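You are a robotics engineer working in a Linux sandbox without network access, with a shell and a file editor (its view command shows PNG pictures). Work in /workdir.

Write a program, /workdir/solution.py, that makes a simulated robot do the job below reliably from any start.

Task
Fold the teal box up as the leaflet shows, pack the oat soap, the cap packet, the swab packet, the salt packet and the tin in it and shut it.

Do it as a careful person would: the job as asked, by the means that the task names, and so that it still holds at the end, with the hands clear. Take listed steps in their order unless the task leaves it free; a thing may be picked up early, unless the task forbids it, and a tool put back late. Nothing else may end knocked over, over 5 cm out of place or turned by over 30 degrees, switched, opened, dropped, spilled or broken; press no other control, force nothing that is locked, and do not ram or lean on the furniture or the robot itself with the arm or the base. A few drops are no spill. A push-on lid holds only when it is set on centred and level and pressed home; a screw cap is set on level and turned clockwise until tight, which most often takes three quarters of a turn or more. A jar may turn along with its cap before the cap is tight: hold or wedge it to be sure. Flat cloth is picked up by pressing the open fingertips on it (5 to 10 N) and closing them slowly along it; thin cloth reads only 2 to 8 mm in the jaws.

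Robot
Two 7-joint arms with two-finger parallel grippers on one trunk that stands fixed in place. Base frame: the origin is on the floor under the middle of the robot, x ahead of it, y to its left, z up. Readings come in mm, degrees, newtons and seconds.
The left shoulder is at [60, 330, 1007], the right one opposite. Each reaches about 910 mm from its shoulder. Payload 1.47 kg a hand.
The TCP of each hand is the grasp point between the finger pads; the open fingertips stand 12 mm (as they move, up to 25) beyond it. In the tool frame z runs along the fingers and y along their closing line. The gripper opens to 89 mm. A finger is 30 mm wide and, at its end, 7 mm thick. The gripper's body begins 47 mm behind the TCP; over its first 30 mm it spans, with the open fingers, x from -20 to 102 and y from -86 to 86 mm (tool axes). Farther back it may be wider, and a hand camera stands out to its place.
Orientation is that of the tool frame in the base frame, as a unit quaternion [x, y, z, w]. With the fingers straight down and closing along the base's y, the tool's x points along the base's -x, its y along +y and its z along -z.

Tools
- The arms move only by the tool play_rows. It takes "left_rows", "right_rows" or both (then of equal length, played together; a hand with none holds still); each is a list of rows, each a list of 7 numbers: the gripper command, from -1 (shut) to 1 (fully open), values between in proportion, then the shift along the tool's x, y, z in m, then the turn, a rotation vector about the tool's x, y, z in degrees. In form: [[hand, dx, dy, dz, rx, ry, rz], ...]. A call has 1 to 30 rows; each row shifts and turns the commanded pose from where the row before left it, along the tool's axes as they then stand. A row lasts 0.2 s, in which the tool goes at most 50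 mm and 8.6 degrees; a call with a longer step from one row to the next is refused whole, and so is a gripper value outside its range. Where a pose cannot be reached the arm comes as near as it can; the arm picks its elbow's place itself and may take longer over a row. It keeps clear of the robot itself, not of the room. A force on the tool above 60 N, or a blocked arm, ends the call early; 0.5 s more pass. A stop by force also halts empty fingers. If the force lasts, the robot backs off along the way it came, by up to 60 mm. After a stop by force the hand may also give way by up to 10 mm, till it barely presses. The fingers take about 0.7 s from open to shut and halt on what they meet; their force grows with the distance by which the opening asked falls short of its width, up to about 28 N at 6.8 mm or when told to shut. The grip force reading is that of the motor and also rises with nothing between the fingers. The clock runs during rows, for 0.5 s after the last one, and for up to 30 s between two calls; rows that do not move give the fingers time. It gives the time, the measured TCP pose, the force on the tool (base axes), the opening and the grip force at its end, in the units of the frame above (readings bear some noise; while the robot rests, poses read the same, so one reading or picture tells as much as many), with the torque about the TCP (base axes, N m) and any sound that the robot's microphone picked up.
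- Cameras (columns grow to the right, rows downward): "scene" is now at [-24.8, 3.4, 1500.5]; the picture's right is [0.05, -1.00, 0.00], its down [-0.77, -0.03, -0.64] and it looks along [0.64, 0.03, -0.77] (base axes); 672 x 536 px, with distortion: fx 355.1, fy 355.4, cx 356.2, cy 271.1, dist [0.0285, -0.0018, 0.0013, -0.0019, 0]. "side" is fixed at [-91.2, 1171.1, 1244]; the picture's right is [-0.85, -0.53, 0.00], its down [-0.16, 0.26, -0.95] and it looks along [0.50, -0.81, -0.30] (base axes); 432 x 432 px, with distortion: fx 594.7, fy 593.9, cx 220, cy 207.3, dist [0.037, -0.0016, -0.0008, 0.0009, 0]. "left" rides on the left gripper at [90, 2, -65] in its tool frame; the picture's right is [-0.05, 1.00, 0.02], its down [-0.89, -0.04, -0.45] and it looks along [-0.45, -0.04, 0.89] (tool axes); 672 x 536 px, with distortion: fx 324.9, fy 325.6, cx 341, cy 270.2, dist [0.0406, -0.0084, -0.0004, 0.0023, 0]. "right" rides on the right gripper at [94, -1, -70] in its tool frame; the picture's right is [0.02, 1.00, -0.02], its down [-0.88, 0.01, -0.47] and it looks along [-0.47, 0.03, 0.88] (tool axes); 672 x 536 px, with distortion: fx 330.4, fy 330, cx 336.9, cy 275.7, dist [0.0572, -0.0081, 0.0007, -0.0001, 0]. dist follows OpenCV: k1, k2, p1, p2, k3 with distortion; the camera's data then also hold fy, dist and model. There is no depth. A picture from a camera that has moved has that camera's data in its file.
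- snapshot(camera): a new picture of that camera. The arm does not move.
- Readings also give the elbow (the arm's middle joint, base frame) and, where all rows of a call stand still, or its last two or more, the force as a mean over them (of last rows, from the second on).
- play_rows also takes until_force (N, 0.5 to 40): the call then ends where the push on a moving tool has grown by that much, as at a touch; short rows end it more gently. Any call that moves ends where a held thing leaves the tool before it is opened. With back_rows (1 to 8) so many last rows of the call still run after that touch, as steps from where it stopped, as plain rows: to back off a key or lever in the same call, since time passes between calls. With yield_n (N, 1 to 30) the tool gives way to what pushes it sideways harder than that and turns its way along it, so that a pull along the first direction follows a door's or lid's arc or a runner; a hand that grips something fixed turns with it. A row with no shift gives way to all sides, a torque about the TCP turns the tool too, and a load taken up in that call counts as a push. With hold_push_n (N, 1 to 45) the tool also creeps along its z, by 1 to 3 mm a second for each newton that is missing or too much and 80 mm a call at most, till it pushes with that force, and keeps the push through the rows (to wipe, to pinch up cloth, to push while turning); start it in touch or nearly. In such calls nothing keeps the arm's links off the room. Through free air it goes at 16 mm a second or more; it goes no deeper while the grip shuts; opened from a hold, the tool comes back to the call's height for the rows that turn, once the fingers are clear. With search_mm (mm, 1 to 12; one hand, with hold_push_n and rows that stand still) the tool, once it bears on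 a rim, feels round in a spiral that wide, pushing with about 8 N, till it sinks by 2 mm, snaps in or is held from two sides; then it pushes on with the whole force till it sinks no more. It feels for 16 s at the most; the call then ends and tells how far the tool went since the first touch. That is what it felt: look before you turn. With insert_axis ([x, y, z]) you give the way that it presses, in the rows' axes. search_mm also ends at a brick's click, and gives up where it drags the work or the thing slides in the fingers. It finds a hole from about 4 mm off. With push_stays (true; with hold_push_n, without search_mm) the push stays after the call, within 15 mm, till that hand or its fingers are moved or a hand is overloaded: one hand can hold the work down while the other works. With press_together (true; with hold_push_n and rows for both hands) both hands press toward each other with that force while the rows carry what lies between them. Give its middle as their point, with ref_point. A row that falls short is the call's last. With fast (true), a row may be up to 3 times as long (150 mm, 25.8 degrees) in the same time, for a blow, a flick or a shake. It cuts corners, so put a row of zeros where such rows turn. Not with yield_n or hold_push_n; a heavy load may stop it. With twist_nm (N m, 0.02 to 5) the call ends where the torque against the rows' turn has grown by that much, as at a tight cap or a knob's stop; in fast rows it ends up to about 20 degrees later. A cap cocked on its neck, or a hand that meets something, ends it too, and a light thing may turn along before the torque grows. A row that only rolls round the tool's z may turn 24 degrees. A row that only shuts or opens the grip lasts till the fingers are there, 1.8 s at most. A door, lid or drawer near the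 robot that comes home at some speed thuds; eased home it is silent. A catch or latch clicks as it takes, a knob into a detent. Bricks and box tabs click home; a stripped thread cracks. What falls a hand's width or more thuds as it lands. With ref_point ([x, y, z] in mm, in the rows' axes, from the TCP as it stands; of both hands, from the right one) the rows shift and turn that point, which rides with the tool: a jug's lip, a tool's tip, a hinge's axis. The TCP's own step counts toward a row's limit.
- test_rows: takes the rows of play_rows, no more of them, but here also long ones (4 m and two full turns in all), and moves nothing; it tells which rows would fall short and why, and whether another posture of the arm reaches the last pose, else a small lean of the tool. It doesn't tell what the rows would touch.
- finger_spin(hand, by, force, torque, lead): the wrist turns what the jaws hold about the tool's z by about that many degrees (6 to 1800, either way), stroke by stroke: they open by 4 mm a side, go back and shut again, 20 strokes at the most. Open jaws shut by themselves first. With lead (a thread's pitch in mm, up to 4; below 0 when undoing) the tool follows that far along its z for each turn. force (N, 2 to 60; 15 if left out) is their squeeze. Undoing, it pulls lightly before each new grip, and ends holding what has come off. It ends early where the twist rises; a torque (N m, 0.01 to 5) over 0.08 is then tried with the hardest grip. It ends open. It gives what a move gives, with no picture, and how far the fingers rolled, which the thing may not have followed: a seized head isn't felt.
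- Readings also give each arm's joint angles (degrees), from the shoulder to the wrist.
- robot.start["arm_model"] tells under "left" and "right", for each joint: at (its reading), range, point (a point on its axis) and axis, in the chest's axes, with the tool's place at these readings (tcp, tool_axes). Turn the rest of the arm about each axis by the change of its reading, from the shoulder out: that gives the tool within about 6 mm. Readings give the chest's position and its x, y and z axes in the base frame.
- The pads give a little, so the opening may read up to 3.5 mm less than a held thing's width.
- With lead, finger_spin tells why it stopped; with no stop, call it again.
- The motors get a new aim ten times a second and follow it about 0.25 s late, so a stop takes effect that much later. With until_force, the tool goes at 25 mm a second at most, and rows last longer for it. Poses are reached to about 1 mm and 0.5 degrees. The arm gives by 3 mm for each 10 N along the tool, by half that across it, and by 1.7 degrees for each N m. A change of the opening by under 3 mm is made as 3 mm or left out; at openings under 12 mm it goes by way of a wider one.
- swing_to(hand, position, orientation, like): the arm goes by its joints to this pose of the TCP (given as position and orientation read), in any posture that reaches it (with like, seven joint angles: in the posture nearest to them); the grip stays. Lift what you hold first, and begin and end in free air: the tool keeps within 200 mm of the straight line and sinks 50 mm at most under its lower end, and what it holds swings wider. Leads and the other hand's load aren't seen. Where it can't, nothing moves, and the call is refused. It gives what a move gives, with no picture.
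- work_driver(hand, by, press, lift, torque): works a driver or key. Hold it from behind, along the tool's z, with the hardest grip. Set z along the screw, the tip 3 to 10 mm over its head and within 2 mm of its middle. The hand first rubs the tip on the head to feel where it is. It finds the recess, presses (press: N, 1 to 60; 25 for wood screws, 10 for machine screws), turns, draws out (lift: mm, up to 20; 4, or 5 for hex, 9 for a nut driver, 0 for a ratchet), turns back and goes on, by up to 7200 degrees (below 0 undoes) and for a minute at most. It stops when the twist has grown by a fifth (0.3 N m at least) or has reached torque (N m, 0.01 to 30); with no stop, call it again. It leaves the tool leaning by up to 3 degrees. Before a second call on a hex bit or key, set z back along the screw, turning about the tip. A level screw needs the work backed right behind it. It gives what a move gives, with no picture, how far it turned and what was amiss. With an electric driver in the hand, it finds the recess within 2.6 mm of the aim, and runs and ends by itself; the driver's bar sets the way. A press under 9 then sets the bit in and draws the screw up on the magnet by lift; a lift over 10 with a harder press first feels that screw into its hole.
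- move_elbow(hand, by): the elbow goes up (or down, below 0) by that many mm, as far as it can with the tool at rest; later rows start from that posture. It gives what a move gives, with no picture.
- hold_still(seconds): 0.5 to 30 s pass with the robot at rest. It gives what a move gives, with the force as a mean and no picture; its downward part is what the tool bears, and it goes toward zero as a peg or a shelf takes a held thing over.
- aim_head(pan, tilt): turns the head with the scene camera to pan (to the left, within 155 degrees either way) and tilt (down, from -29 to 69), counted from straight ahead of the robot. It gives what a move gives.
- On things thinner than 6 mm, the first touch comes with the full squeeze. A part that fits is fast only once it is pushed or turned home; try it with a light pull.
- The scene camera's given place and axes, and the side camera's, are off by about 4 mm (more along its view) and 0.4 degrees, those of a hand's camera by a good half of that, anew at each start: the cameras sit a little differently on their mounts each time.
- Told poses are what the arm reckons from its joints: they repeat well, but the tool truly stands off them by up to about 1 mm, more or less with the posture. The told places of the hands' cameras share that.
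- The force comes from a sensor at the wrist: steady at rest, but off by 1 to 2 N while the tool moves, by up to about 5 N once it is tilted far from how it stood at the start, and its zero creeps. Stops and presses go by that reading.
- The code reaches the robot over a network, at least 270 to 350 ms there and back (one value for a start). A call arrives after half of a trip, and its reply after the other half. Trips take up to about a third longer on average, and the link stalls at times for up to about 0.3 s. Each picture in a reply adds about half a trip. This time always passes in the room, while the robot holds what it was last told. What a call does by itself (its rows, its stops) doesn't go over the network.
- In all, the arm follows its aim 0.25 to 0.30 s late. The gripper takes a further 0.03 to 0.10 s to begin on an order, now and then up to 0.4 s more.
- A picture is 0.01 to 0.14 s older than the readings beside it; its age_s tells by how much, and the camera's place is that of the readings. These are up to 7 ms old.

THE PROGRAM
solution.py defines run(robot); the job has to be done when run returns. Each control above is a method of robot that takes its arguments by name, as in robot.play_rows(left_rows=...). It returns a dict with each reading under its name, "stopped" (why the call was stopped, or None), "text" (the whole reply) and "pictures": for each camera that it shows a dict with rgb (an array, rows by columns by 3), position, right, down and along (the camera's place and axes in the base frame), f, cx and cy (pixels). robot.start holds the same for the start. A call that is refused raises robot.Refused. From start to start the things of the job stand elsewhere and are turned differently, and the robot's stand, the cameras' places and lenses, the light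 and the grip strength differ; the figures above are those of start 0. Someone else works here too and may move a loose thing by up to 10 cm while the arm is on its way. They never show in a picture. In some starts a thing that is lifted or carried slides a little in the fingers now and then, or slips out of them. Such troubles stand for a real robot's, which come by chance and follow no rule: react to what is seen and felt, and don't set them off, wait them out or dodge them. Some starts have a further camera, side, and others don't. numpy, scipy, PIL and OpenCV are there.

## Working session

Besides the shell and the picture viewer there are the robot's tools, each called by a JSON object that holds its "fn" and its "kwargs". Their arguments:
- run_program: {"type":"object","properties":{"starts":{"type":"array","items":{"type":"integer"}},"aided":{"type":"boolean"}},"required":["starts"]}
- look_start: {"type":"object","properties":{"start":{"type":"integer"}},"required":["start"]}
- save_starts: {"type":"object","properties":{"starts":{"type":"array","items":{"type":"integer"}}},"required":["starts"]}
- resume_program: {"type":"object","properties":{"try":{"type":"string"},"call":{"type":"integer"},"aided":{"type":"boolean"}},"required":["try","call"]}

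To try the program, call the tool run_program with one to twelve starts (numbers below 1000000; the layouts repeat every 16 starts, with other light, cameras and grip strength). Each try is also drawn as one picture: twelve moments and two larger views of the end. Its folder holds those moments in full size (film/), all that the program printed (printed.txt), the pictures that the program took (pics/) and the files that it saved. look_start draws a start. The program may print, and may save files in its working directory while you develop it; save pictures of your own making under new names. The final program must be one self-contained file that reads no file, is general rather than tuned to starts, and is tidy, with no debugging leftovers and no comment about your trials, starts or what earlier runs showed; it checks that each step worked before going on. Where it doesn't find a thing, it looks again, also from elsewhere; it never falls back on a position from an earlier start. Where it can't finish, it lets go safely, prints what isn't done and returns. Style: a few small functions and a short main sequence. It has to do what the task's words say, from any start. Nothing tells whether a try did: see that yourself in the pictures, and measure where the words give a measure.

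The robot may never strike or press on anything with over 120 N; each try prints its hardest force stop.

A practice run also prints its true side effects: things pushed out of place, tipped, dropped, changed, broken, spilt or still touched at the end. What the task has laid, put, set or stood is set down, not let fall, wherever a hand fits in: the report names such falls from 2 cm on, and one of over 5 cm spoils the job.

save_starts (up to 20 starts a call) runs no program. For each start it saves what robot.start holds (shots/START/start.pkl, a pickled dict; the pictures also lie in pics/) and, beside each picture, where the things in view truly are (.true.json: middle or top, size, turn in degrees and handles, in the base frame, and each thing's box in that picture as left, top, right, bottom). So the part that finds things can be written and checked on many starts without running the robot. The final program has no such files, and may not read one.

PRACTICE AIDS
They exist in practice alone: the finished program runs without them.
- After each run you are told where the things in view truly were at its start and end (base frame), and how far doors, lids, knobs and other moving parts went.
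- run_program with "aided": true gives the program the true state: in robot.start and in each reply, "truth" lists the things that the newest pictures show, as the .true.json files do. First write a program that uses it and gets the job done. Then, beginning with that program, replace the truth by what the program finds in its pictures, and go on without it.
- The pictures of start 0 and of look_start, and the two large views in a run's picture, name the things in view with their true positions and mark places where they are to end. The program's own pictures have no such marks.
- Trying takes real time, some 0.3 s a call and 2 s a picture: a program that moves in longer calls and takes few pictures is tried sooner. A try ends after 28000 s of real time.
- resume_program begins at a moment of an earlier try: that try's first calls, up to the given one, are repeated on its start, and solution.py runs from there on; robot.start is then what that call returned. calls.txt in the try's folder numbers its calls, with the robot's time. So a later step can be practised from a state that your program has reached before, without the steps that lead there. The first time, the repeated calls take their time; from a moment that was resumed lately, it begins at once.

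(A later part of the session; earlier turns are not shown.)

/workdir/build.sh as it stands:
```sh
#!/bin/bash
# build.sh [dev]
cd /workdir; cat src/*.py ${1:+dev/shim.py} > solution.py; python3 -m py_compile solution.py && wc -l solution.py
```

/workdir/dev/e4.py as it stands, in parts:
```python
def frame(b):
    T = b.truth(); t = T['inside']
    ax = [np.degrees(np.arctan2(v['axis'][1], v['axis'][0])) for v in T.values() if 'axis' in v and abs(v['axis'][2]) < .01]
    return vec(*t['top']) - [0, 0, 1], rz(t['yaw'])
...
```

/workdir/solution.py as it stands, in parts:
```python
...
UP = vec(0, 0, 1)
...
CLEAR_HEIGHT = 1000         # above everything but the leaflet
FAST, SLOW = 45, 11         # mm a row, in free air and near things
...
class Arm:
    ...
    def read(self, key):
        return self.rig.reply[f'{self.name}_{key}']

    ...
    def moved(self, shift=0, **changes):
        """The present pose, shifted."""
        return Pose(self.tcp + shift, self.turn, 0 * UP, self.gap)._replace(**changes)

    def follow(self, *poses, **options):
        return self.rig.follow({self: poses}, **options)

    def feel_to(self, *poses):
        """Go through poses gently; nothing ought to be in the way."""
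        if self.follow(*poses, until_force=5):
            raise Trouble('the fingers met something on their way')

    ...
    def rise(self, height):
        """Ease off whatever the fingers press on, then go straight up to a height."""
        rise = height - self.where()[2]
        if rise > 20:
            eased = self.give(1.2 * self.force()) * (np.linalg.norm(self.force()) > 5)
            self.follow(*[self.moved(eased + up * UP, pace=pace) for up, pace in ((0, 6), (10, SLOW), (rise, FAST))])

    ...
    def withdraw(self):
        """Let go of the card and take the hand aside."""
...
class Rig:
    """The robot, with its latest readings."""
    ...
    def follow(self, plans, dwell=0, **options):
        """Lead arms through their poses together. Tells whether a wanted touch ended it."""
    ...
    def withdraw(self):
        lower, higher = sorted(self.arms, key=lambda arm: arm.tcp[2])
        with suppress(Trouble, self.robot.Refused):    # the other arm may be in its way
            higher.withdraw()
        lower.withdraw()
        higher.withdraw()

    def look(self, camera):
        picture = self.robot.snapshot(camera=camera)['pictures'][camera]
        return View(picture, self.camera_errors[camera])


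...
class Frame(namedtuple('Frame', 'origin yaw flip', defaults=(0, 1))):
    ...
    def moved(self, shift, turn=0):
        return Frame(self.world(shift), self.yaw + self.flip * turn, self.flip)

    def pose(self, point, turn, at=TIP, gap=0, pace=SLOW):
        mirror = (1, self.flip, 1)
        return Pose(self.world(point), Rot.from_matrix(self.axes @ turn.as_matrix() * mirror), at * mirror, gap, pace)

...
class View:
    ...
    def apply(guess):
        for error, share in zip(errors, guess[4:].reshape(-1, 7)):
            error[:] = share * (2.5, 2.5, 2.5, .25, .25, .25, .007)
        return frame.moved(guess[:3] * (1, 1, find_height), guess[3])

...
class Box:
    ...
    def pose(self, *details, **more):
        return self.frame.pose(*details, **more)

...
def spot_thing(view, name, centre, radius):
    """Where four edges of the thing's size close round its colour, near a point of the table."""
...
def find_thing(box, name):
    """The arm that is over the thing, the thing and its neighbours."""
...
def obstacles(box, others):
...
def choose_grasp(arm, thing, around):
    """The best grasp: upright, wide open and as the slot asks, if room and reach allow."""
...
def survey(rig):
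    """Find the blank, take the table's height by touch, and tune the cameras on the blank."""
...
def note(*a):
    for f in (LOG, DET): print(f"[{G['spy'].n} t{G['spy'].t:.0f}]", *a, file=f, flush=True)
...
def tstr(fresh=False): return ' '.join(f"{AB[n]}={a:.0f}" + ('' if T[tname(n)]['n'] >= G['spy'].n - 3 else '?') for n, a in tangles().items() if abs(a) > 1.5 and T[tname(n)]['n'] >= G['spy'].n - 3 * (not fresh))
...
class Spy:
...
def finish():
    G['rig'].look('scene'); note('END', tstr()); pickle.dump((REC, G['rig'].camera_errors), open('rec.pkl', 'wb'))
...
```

{"fn": "resume_program", "kwargs": {"try": "082_start310", "call": 32}}

```text
start 310: the program ran to its end; ended at 95 s after 19 calls; force stops 0; side effects: guest cap is still touched; picture: runs/084_start310/film.png
truly, at the start (base frame, mm): teal box middle [436.0, 95.0, 739.0], turned 148.0 degrees; oat soap middle [443.0, 344.0, 748.0], turned 109.0 degrees; teal box inside top [435.0, 94.0, 740.0], turned 148.0 degrees; cap packet middle [556.0, 359.0, 747.0], turned -136.0 degrees; swab packet middle [576.0, -490.0, 747.0], turned 170.0 degrees; salt packet middle [702.0, -255.0, 748.0], turned 19.0 degrees; tin middle [408.0, -312.0, 748.0], turned 176.0 degrees; teal box right front ear middle [402.0, 250.0, 739.0], turned to -0.0 degrees (shut 90.0, open 0.0); teal box front wall middle [496.0, 192.0, 739.0], turned to -0.0 degrees (shut 90.0, open 0.0); teal box wall top middle [511.0, 217.0, 739.0], turned to -0.0 degrees (shut 90.0, open 0.0); teal box inner wall middle [527.0, 242.0, 739.0], turned to -0.0 degrees (shut 90.0, open 0.0); teal box left lid wing middle [402.0, -153.0, 739.0], turned to 0.0 degrees (shut 90.0, open 0.0); teal box right side middle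 [342.0, 153.0, 739.0], turned to -0.0 degrees (shut 90.0, open 0.0); teal box left back ear middle [470.0, -59.0, 739.0], turned to 0.0 degrees (shut 90.0, open 0.0); teal box left front ear middle [590.0, 134.0, 739.0], turned to -0.0 degrees (shut 90.0, open 0.0); teal box left side middle [530.0, 37.0, 739.0], turned to -0.0 degrees (shut 90.0, open 0.0)
truly, at the end (base frame, mm): teal box middle [436.0, 95.0, 739.0], turned 148.0 degrees; oat soap middle [443.0, 344.0, 748.0], turned 109.0 degrees; teal box inside top [435.0, 94.0, 740.0], turned 148.0 degrees; cap packet middle [558.0, 357.0, 747.0], turned -135.0 degrees; swab packet middle [576.0, -490.0, 747.0], turned 170.0 degrees; salt packet middle [702.0, -255.0, 748.0], turned 19.0 degrees; tin middle [408.0, -312.0, 748.0], turned 176.0 degrees; teal box inner wall middle [526.0, 242.0, 739.0], turned to -0.0 degrees (shut 90.0, open 0.0); teal box wall top middle [511.0, 217.0, 739.0], turned to -0.0 degrees (shut 90.0, open 0.0); teal box front wall middle [496.0, 192.0, 739.0], turned to 0.0 degrees (shut 90.0, open 0.0); teal box right front ear middle [402.0, 250.0, 739.0], turned to 0.0 degrees (shut 90.0, open 0.0); teal box left front ear middle [590.0, 134.0, 739.0], turned to 0.0 degrees (shut 90.0, open 0.0); teal box right side middle [342.0, 153.0, 739.0], turned to 0.0 degrees (shut 90.0, open 0.0); teal box left side middle [530.0, 37.0, 739.0], turned to 0.0 degrees (shut 90.0, open 0.0); leaflet middle [760.0, 83.0, 870.0], turned -106.0 degrees; teal box back wall middle [376.0, -2.0, 739.0], turned to -0.0 degrees (shut 90.0, open 0.0)
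truly, parts that move: teal box right front ear turns from 90 (shut) to 0 (open) degrees: -0 at the start, -0 to -0 on the way, 0 at the end; teal box front wall turns from 90 (shut) to 0 (open) degrees: -0 at the start, -0 to -0 on the way, 0 at the end; teal box wall top turns from 90 (shut) to 0 (open) degrees: -0 at the start, -0 to -0 on the way, -0 at the end; teal box inner wall turns from 90 (shut) to 0 (open) degrees: -0 at the start, -0 to -0 on the way, -0 at the end; teal box left lid wing turns from 90 (shut) to 0 (open) degrees: 0 at the start, 0 to 0 on the way, 0 at the end; teal box right side turns from 90 (shut) to 0 (open) degrees: -0 at the start, -0 to -0 on the way, 0 at the end; teal box left back ear turns from 90 (shut) to 0 (open) degrees: 0 at the start, 0 to 0 on the way, 0 at the end; teal box left front ear turns from 90 (shut) to 0 (open) degrees: -0 at the start, -0 to -0 on the way, 0 at the end
```

```bash
cd /workdir && grep -h -E "GRIP|Trace" runs/084*/log.txt | cut -c1-110
```

```text
[34 t76] GRIP 54 54.1 0.1 False None 76.4
[35 t78] GRIP 51 50.7 0.1 False None 78.0
[36 t80] GRIP 48 49.1 2.9 False None 79.5
[37 t80] GRIP 48 49.1 2.8 False None 80.5
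[38 t82] GRIP 48 49.1 2.9 False None 81.5
[39 t83] GRIP 48 49.1 3.4 False None 82.6
[40 t84] GRIP 48 49.1 3.1 False None 83.6
[41 t85] GRIP 48 49.1 2.8 False None 84.6
[42 t86] GRIP 48 49.1 2.9 False None 85.6
[43 t87] GRIP 59 59.3 0.0 False None 86.8
[44 t88] GRIP 53 53.3 0.1 False None 88.0
[45 t89] GRIP 50 49.9 0.0 False None 89.0
[46 t91] GRIP 47 48.9 7.3 False None 90.6
[47 t92] GRIP 47 48.9 7.6 False None 91.6
[48 t93] GRIP 47 48.9 7.5 False None 92.6
[49 t94] GRIP 47 48.9 7.9 False None 93.6
[50 t95] GRIP 47 48.9 7.4 False None 94.6
```

```bash
cd /workdir && cat > dev/grip_exp.py <<'E'

def run(robot):
    G['spy'] = robot = Spy(robot)
    try:
        rig = Rig(robot); box = survey(rig)
        for name in 'cap packet', 'swab packet', 'salt packet', 'tin':
          try:
            for _ in range(3):
                arm, thing, others = find_thing(box, name)
                g = choose_grasp(arm, thing, obstacles(box, others)); pose = g.pose
                shaft = -pose.turn.apply(UP)
                arm.follow(*[pose._replace(point=pose.point + shaft * rise / shaft[2], pace=FAST) for rise in (280, 150, 60)])
                again = spot_thing(arm.rig.look(arm.name), thing.name, thing.frame.origin, 70)
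                if np.linalg.norm((thing.frame.origin - T[name]['centre'])[:2]) < 8: break
                rig.withdraw()
            arm.feel_to(pose)
            true = min(T[name]['size'][:2], key=lambda s: abs(s - g.width))
            out = []
            for s in np.arange(-.2, 3.3, .25):
                for gap in true - s + 6.1, true - s + 3.05, true - s:
                    with suppress(Trouble): arm.follow(arm.moved(gap=gap))
                out.append(f"{s:.1f}:{arm.read('finger_gap') - true:+.1f}/{arm.read('grasp_force'):.1f}" + ('CRACK' if 'crack' in rig.reply['text'] else '') + ('STOP' if rig.reply['stopped'] else ''))
            note('GRIP', name, true, ' '.join(out))
            arm.follow(arm.moved(gap=min(89, true + 9)), dwell=.6)
            arm.follow(arm.moved(60 * UP)); arm.rise(CLEAR_HEIGHT)
          except Trouble as e:
            note('GRIP', name, e); arm.follow(arm.moved(gap=89), dwell=.6); rig.withdraw()
    except Exception: note(traceback.format_exc()[-700:], tstr())
    finish()
E
./build.sh dev; cat dev/grip_exp.py >> solution.py
```

```text
1444 solution.py
```

{"fn": "run_program", "kwargs": {"starts": [308,310], "aided": true}}

```text
start 308: the program ran to its end; ended at 403 s after 238 calls; force stops 0; side effects: guest cap broken; picture: runs/085_start308/film.png
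truly, at the start (base frame, mm): teal box middle [592.0, -180.0, 738.0], turned 9.0 degrees; oat soap middle [724.0, 234.0, 747.0], turned -143.0 degrees; teal box inside top [591.0, -179.0, 739.0], turned 9.0 degrees; cap packet middle [424.0, -362.0, 746.0], turned 85.0 degrees; swab packet middle [567.0, 217.0, 746.0], turned 88.0 degrees; salt packet middle [560.0, -439.0, 747.0], turned 28.0 degrees; tin middle [611.0, -552.0, 747.0], turned -173.0 degrees; teal box left lid wing middle [456.0, 30.0, 738.0], turned to 0.0 degrees (shut 90.0, open 0.0); teal box lid flap middle [541.0, 147.0, 738.0], turned to 0.0 degrees (shut 90.0, open 0.0); teal box lid middle [557.0, 42.0, 738.0], turned to 0.0 degrees (shut 90.0, open 0.0); teal box left front ear middle [500.0, -310.0, 738.0], turned to -0.0 degrees (shut 90.0, open 0.0); teal box left back ear middle [465.0, -85.0, 738.0], turned to 0.0 degrees (shut 90.0, open 0.0); teal box back wall middle [574.0, -67.0, 738.0], turned to -0.0 degrees (shut 90.0, open 0.0); teal box left side middle [482.0, -197.0, 738.0], turned to -0.0 degrees (shut 90.0, open 0.0); teal box right lid wing middle [657.0, 61.0, 738.0], turned to 0.0 degrees (shut 90.0, open 0.0); teal box front wall middle [609.0, -293.0, 738.0], turned to -0.0 degrees (shut 90.0, open 0.0)
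truly, at the end (base frame, mm): teal box middle [592.0, -180.0, 738.0], turned 9.0 degrees; oat soap middle [724.0, 234.0, 747.0], turned -143.0 degrees; teal box inside top [592.0, -179.0, 739.0], turned 9.0 degrees; cap packet middle [424.0, -361.0, 746.0], turned 86.0 degrees; swab packet middle [568.0, 218.0, 746.0], turned 90.0 degrees; salt packet middle [560.0, -439.0, 747.0], turned 27.0 degrees; tin middle [611.0, -553.0, 747.0], turned -173.0 degrees; teal box inner wall middle [618.0, -351.0, 738.0], turned to -0.0 degrees (shut 90.0, open 0.0); teal box wall top middle [614.0, -322.0, 738.0], turned to -0.0 degrees (shut 90.0, open 0.0); teal box front wall middle [609.0, -293.0, 738.0], turned to 0.0 degrees (shut 90.0, open 0.0); teal box left front ear middle [500.0, -310.0, 738.0], turned to 0.0 degrees (shut 90.0, open 0.0); teal box right front ear middle [718.0, -276.0, 738.0], turned to 0.0 degrees (shut 90.0, open 0.0)
truly, parts that move: teal box left lid wing turns from 90 (shut) to 0 (open) degrees: 0 at the start, 0 to 0 on the way, 0 at the end; teal box lid flap turns from 90 (shut) to 0 (open) degrees: 0 at the start, 0 to 0 on the way, 0 at the end; teal box lid turns from 90 (shut) to 0 (open) degrees: 0 at the start, 0 to 0 on the way, 0 at the end; teal box left front ear turns from 90 (shut) to 0 (open) degrees: -0 at the start, -0 to -0 on the way, 0 at the end; teal box left back ear turns from 90 (shut) to 0 (open) degrees: 0 at the start, 0 to 0 on the way, 0 at the end; teal box back wall turns from 90 (shut) to 0 (open) degrees: -0 at the start, -0 to -0 on the way, -0 at the end; teal box left side turns from 90 (shut) to 0 (open) degrees: -0 at the start, -0 to -0 on the way, 0 at the end; teal box right lid wing turns from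 90 (shut) to 0 (open) degrees: 0 at the start, 0 to 0 on the way, 0 at the end

start 310: the program ran to its end; ended at 365 s after 236 calls; force stops 0; side effects: guest cap broken; guest buds broken; picture: runs/085_start310/film.png
truly, at the start (base frame, mm): teal box middle [436.0, 95.0, 739.0], turned 148.0 degrees; oat soap middle [443.0, 344.0, 748.0], turned 109.0 degrees; teal box inside top [435.0, 94.0, 740.0], turned 148.0 degrees; cap packet middle [556.0, 359.0, 747.0], turned -136.0 degrees; swab packet middle [576.0, -490.0, 747.0], turned 170.0 degrees; salt packet middle [702.0, -255.0, 748.0], turned 19.0 degrees; tin middle [408.0, -312.0, 748.0], turned 176.0 degrees; teal box right front ear middle [402.0, 250.0, 739.0], turned to -0.0 degrees (shut 90.0, open 0.0); teal box front wall middle [496.0, 192.0, 739.0], turned to -0.0 degrees (shut 90.0, open 0.0); teal box wall top middle [511.0, 217.0, 739.0], turned to -0.0 degrees (shut 90.0, open 0.0); teal box inner wall middle [527.0, 242.0, 739.0], turned to -0.0 degrees (shut 90.0, open 0.0); teal box left lid wing middle [402.0, -153.0, 739.0], turned to 0.0 degrees (shut 90.0, open 0.0); teal box right side middle [342.0, 153.0, 739.0], turned to -0.0 degrees (shut 90.0, open 0.0); teal box left back ear middle [470.0, -59.0, 739.0], turned to 0.0 degrees (shut 90.0, open 0.0); teal box left front ear middle [590.0, 134.0, 739.0], turned to -0.0 degrees (shut 90.0, open 0.0); teal box left side middle [530.0, 37.0, 739.0], turned to -0.0 degrees (shut 90.0, open 0.0)
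truly, at the end (base frame, mm): teal box middle [436.0, 96.0, 739.0], turned 148.0 degrees; oat soap middle [443.0, 344.0, 748.0], turned 109.0 degrees; teal box inside top [436.0, 95.0, 740.0], turned 148.0 degrees; cap packet middle [559.0, 356.0, 747.0], turned -135.0 degrees; swab packet middle [576.0, -491.0, 747.0], turned 171.0 degrees; salt packet middle [705.0, -253.0, 748.0], turned 18.0 degrees; tin middle [408.0, -313.0, 748.0], turned 176.0 degrees; teal box left lid wing middle [403.0, -152.0, 739.0], turned to 0.0 degrees (shut 90.0, open 0.0); teal box lid flap middle [262.0, -186.0, 739.0], turned to 0.0 degrees (shut 90.0, open 0.0); teal box lid middle [318.0, -95.0, 739.0], turned to 0.0 degrees (shut 90.0, open 0.0); teal box left back ear middle [471.0, -59.0, 739.0], turned to 0.0 degrees (shut 90.0, open 0.0); teal box back wall middle [376.0, -1.0, 739.0], turned to -0.0 degrees (shut 90.0, open 0.0); teal box right lid wing middle [230.0, -45.0, 739.0], turned to -0.0 degrees (shut 90.0, open 0.0)
truly, parts that move: teal box right front ear turns from 90 (shut) to 0 (open) degrees: -0 at the start, -0 to -0 on the way, 0 at the end; teal box front wall turns from 90 (shut) to 0 (open) degrees: -0 at the start, -0 to -0 on the way, 0 at the end; teal box wall top turns from 90 (shut) to 0 (open) degrees: -0 at the start, -0 to -0 on the way, -0 at the end; teal box inner wall turns from 90 (shut) to 0 (open) degrees: -0 at the start, -0 to -0 on the way, -0 at the end; teal box left lid wing turns from 90 (shut) to 0 (open) degrees: 0 at the start, 0 to 0 on the way, 0 at the end; teal box right side turns from 90 (shut) to 0 (open) degrees: -0 at the start, -0 to -0 on the way, 0 at the end; teal box left back ear turns from 90 (shut) to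 0 (open) degrees: 0 at the start, 0 to 0 on the way, 0 at the end; teal box left front ear turns from 90 (shut) to 0 (open) degrees: -0 at the start, -0 to -0 on the way, 0 at the end
```

```bash
cd /workdir && grep -E "GRIP|Trace" runs/085_start*/log.txt | sed 's/runs.085_start//; s/.log.txt:\[[^]]*\] GRIP//'
```

```text
308 cap packet 50.0 -0.2:+0.4/0.4 0.0:+0.4/0.6 0.3:-0.1/1.6 0.6:-0.5/0.1CRACKSTOP 0.8:-0.5/0.0 1.1:-1.6/0.1 1.3:-1.6/0.0 1.6:-1.6/0.1 1.8:-1.6/0.0 2.0:-2.5/0.1 2.3:-2.5/0.1 2.5:-2.5/0.1 2.8:-2.5/0.0 3.0:-3.6/0.1
308 swab packet 32.0 -0.2:-0.1/0.1 0.0:-0.1/0.0 0.3:-0.1/0.2 0.6:-0.1/0.1 0.8:-0.3/0.9 1.1:-0.3/0.8 1.3:-0.8/2.1 1.6:-0.8/2.4 1.8:-0.8/2.5 2.0:-0.8/2.5 2.3:-0.8/2.4 2.5:-3.2/0.5 2.8:-2.3/0.1 3.0:-2.7/2.1
308 salt packet 53.0 -0.2:+0.7/0.1 0.0:-0.2/1.1 0.3:+0.2/0.3 0.6:-0.2/2.3 0.8:+0.2/1.1 1.1:-0.2/1.5 1.3:-0.6/2.3 1.6:-0.6/2.5 1.8:-0.6/2.3 2.0:-0.6/2.8 2.3:-0.6/3.3 2.5:-1.1/5.0 2.8:-1.1/4.7 3.0:-1.1/4.8
308 tin 48.0 -0.2:+0.8/0.1 0.0:-0.5/0.0 0.3:-0.5/0.0 0.6:-0.5/0.0 0.8:-0.5/0.0 1.1:-0.5/1.0 1.3:-0.5/0.6 1.6:-0.5/2.3 1.8:-0.5/2.8 2.0:-0.5/2.3STOP 2.3:-0.5/26.9 2.5:-0.5/27.7 2.8:-0.5/16.9 3.0:-0.5/16.8
310 cap packet 50.0 -0.2:-0.1/0.1 0.0:-0.1/0.0 0.3:-0.1/0.0 0.6:-0.1/0.1 0.8:-0.3/2.0 1.1:-0.3/1.8 1.3:-0.3/2.1 1.6:-0.3/2.4 1.8:-0.9/3.2 2.0:-2.4/0.1CRACKSTOP 2.3:-2.4/0.2 2.5:-2.4/0.1 2.8:-2.4/0.1 3.0:-3.7/0.1
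310 swab packet 35.0 -0.2:-0.2/0.1 0.0:-0.2/0.1 0.3:-0.2/0.1 0.6:-0.2/0.0 0.8:-0.2/1.6 1.1:-0.7/2.5 1.3:-0.7/2.9 1.6:-0.7/2.5 1.8:-2.2/0.1 2.0:-1.7/0.1 2.3:-2.5/0.1 2.5:-2.5/0.1 2.8:-2.5/0.0 3.0:-2.5/0.1
310 salt packet 59.0 -0.2:+0.3/1.1 0.0:+0.3/0.2 0.3:-0.2/1.9 0.6:+0.3/1.2 0.8:-0.2/1.4 1.1:-0.2/2.7 1.3:-0.2/2.4 1.6:-1.3/18.2 1.8:-1.8/0.0 2.0:-1.8/0.0 2.3:-1.8/0.1 2.5:-2.3/1.1 2.8:-2.3/1.3 3.0:-2.3/2.0
310 tin 44.0 -0.2:+0.5/0.1 0.0:-0.1/0.8 0.3:-0.1/0.6 0.6:-0.1/2.0 0.8:-0.1/1.7 1.1:-0.1/1.5 1.3:-0.1/2.5 1.6:-0.1/9.1STOP 1.8:-0.1/27.0 2.0:-0.1/18.7 2.3:-0.1/16.4 2.5:-0.1/16.0 2.8:-0.1/17.4 3.0:-0.1/15.6
```

```bash
cd /workdir && wc -l src/*.py && cat src/1_core.py
```

```text
  263 src/1_core.py
  148 src/2_vision.py
  181 src/3_box.py
  101 src/4_table.py
  326 src/5_fold.py
  252 src/6_pack.py
   99 src/7_main.py
 1370 total
"""Fold the teal box, pack the five things in it and shut it.

Lengths are in mm, angles in degrees and forces in newtons. The box frame has its
origin in the middle of the box's floor, x pointing away from the robot and y towards
the lid. One hand pins the card while the other folds it: the "front" hand works at the
front wall's end of the blank, the "rear" hand at the lid's end.
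"""
from collections import namedtuple
from contextlib import suppress
from functools import cache, partial
from itertools import product

import cv2
import numpy as np
from scipy.ndimage import maximum_filter1d
from scipy.optimize import least_squares, linear_sum_assignment
from scipy.spatial import KDTree
from scipy.spatial.transform import Rotation as Rot

TRIES = 5


class Trouble(Exception):
    """A step did not work out."""


def vec(*values):
    return np.array(values, float)


def ray(angle):
    return vec(np.cos(np.radians(angle)), np.sin(np.radians(angle)))


def bearing(v):
    return float(np.degrees(np.arctan2(v[1], v[0])))


def nearest(angle, to, period=360):
    return to + (angle - to + period / 2) % period - period / 2


def spin(axis, angle):
    return Rot.from_rotvec(np.multiply(axis, angle), degrees=True)


def steps(start, end, size):
    return np.linspace(start, end, 2 + int(abs(end - start) / size))


def blend(keys, count):
    """Rows of numbers that lead through the keys in so many steps each."""
    return [row for a, b in zip(keys, keys[1:]) for row in np.linspace(a, b, count + 1)[1:]]


# ---------------------------------------------------------------- arms

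UP = vec(0, 0, 1)
TIP = vec(0, 0, 24.3)       # middle of the shut fingers' end, in the tool frame
TOE = vec(15, 0, 24.3)      # its edge on the camera's side
HEEL = vec(-15, 0, 24.3)    # its other edge
LENS = vec(92, 0, -67)
LENS_TILT = 27
CLEAR_HEIGHT = 1000         # above everything but the leaflet
FAST, SLOW = 45, 11         # mm a row, in free air and near things

# The tool, turned by `turn`, has its point `at` on `point`; it gets there at `pace`.
Pose = namedtuple('Pose', 'point turn at gap pace', defaults=(TIP, 0, SLOW))


def tool(heading, lean=0, towards=0):
    """Fingers down, the camera on the side `heading`, the wrist leaning `towards`."""
    return spin(vec(*ray(towards + 90), 0), lean) * spin(UP, heading) * spin((1, 0, 0), 180)


def lean_and_heading(turn):
    shaft = -turn.apply(UP)
    lean = vec(*ray(bearing(shaft) + 90), 0) * np.degrees(np.arccos(np.clip(shaft[2], -1, 1)))
    return lean, bearing((spin(lean, -1) * turn).apply((1, 0, 0)))


def finger_length(gap):
    return float(np.interp(gap, (0, 11, 22, 44, 67, 89), (24.3, 25.1, 24.9, 23.3, 19.2, 12)))


class Arm:
    """One arm, with the pose that it was last told to take."""

    def __init__(self, rig, name):
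        self.rig, self.name = rig, name
        self.side = 1 if name == 'left' else -1
        self.shoulder = vec(60, 330 * self.side, 1007)
        self.gap = self.read('finger_gap')
        self.sync()

    def read(self, key):
        return self.rig.reply[f'{self.name}_{key}']

    def force(self):
        return vec(*self.read('force'))

    def where(self, at=TIP):
        return self.read('position') + Rot.from_quat(self.read('orientation')).apply(at)

    def sync(self):
        self.tcp, self.turn = vec(*self.read('position')), Rot.from_quat(self.read('orientation'))

    def stretch(self, tcp, turn):
        """Distance from the shoulder to the wrist's bending joint."""
        offset = turn.inv().apply(tcp - self.shoulder) - 247 * UP
        return np.hypot(np.hypot(*offset[:2]) - 76, offset[2])

    def can_turn_to(self, pose):
        roll = lean_and_heading(pose.turn)[1] - bearing(pose.point - self.shoulder)
        return abs(nearest(roll + 10 * self.side, 0)) < 160

    def resolve(self, pose):
        """TCP and turn for a pose, leaning towards the shoulder where the reach needs it."""
        axis = vec(*ray(bearing(pose.point - self.shoulder) - 90), 0)
        for lean in np.arange(0, 45, .5):
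            turn = spin(axis, lean) * pose.turn
            tcp = pose.point - turn.apply(pose.at)
            if self.stretch(tcp, turn) < 637:
                break
        return tcp, turn

    def route(self, poses):
        """The poses, filled in to one (tcp, turn, gap) a row."""
        forearm = self.where(-247 * UP) - self.read('elbow')
        tcp, (lean, heading) = self.tcp, lean_and_heading(self.turn)
        heading = nearest(heading, bearing(forearm) + self.side * self.read('joint angles')[6])
        route = []
        for pose in poses:
            goal, turn = self.resolve(pose)
            to_lean, to_heading = lean_and_heading(turn)
            to_heading = nearest(to_heading, heading)
            if abs(to_heading - heading) > 40:    # go round the way that the wrist allows
                to_heading = nearest(to_heading, bearing(goal - self.shoulder) - 10 * self.side)
            swing = np.hypot(np.linalg.norm(to_lean - lean), to_heading - heading)
            count = int(max(np.linalg.norm(goal - tcp) / pose.pace, swing / 7.2)) + 1
            for f in np.arange(1, count + 1) / count:
                turn = spin(lean + f * (to_lean - lean), 1) * tool(heading + f * (to_heading - heading))
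                route.append((tcp + f * (goal - tcp), turn, pose.gap))
            tcp, lean, heading = goal, to_lean, to_heading
        return route

    def row(self, tcp, turn, gap):
        shift = self.turn.inv().apply(tcp - self.tcp) / 1000
        roll = (self.turn.inv() * turn).as_rotvec(degrees=True)
        self.tcp, self.turn, self.gap = tcp, turn, gap
        return [float(v) for v in (np.clip(gap / 44.4 - 1, -1, 1), *shift, *roll)]

    def moved(self, shift=0, **changes):
        """The present pose, shifted."""
        return Pose(self.tcp + shift, self.turn, 0 * UP, self.gap)._replace(**changes)

    def follow(self, *poses, **options):
        return self.rig.follow({self: poses}, **options)

    def feel_to(self, *poses):
        """Go through poses gently; nothing ought to be in the way."""
        if self.follow(*poses, until_force=5):
            raise Trouble('the fingers met something on their way')

    def give(self, force):
        """How far the arm yields to a force on the tool."""
        out = self.tcp - self.shoulder
        span, axes = np.hypot(*out[:2]), spin(UP, bearing(out))
        compliance = vec((550, 0, .48 * span), (0, 1.65 * span, 0), (.48 * span, 0, 1.13 * span))
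        return axes.apply(compliance @ axes.inv().apply(force) / 1000)

    def eased(self, share=1):
        """The pose in which the push on the tool is gone, or more than that."""
        return self.moved(self.give(share * self.force()), pace=6)

    def bear(self, force, dwell=0):
        """Shift the aim by as much as brings the force on the tool to this one."""
        self.follow(self.moved(-self.give(force - self.force()), pace=3.5), dwell=dwell)

    def press(self, newtons):
        """Bear down on what is under the fingers."""
        for _ in range(6):
            self.bear(newtons * UP)
            if self.force()[2] > .8 * newtons:
                return
        raise Trouble('the fingers found nothing to press on')

    def rise(self, height):
        """Ease off whatever the fingers press on, then go straight up to a height."""
        rise = height - self.where()[2]
        if rise > 20:
            eased = self.give(1.2 * self.force()) * (np.linalg.norm(self.force()) > 5)
            self.follow(*[self.moved(eased + up * UP, pace=pace) for up, pace in ((0, 6), (10, SLOW), (rise, FAST))])

    def settle(self, pose):
        """Go to a pose in free air by the joints, with the elbow up."""
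        tcp, turn = self.resolve(pose)
        out = bearing(tcp - self.shoulder)
        roll = nearest(lean_and_heading(turn)[1] - out, -10 * self.side)
        self.rig.reply = self.rig.robot.swing_to(
            hand=self.name, position=tcp.tolist(), orientation=turn.as_quat().tolist(),
            like=[-self.side * out, 0, 0, 115, 0, 65, self.side * roll])
        self.rig.wait()
        self.sync()

    def park(self):
        rest = Pose(vec(330, 560 * self.side, 1050), tool(0))
        if np.linalg.norm(self.where() - rest.point) > 5:
            self.settle(rest)

    def withdraw(self):
        """Let go of the card and take the hand aside."""
        if self.where()[2] < CLEAR_HEIGHT - 100:
            self.follow(self.eased())
            self.follow(self.moved(gap=max(self.gap, 16)), dwell=.6)
        self.rise(CLEAR_HEIGHT)
        self.park()


class Rig:
    """The robot, with its latest readings."""

    def __init__(self, robot):
        self.robot = robot
        self.wait()
        self.arms = self.left, self.right = Arm(self, 'left'), Arm(self, 'right')
        self.clicks = 0
        self.camera_errors = {name: np.zeros(7) for name in ('left', 'right', 'scene')}

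    def wait(self, seconds=.5):
        self.reply = self.robot.hold_still(seconds=seconds)

    def follow(self, plans, dwell=0, **options):
        """Lead arms through their poses together. Tells whether a wanted touch ended it."""
        routes = {arm: arm.route(poses) for arm, poses in plans.items()}
        count = max(map(len, routes.values())) + int(dwell * 5)
        for first in range(0, count, 30):
            part = range(first, min(count, first + 30))
            rows = {f'{arm.name}_rows': [arm.row(*route[min(i, len(route) - 1)]) for i in part]
                    for arm, route in routes.items()}
            self.reply = self.robot.play_rows(**rows, **options)
            self.clicks += self.reply['text'].count('click')
            stop = self.reply['stopped']
            if stop or 'out of reach' in self.reply['text']:
                short = max(np.linalg.norm(arm.tcp - arm.read('position')) for arm in routes)
                for arm in self.arms if stop else routes:
                    arm.sync()
                if stop and 'until_force' in options:
                    return True
                if stop or short > 8:
                    raise Trouble(stop or 'a pose is out of reach')
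        return False

    def withdraw(self):
        lower, higher = sorted(self.arms, key=lambda arm: arm.tcp[2])
        with suppress(Trouble, self.robot.Refused):    # the other arm may be in its way
            higher.withdraw()
        lower.withdraw()
        higher.withdraw()

    def look(self, camera):
        picture = self.robot.snapshot(camera=camera)['pictures'][camera]
        return View(picture, self.camera_errors[camera])
```

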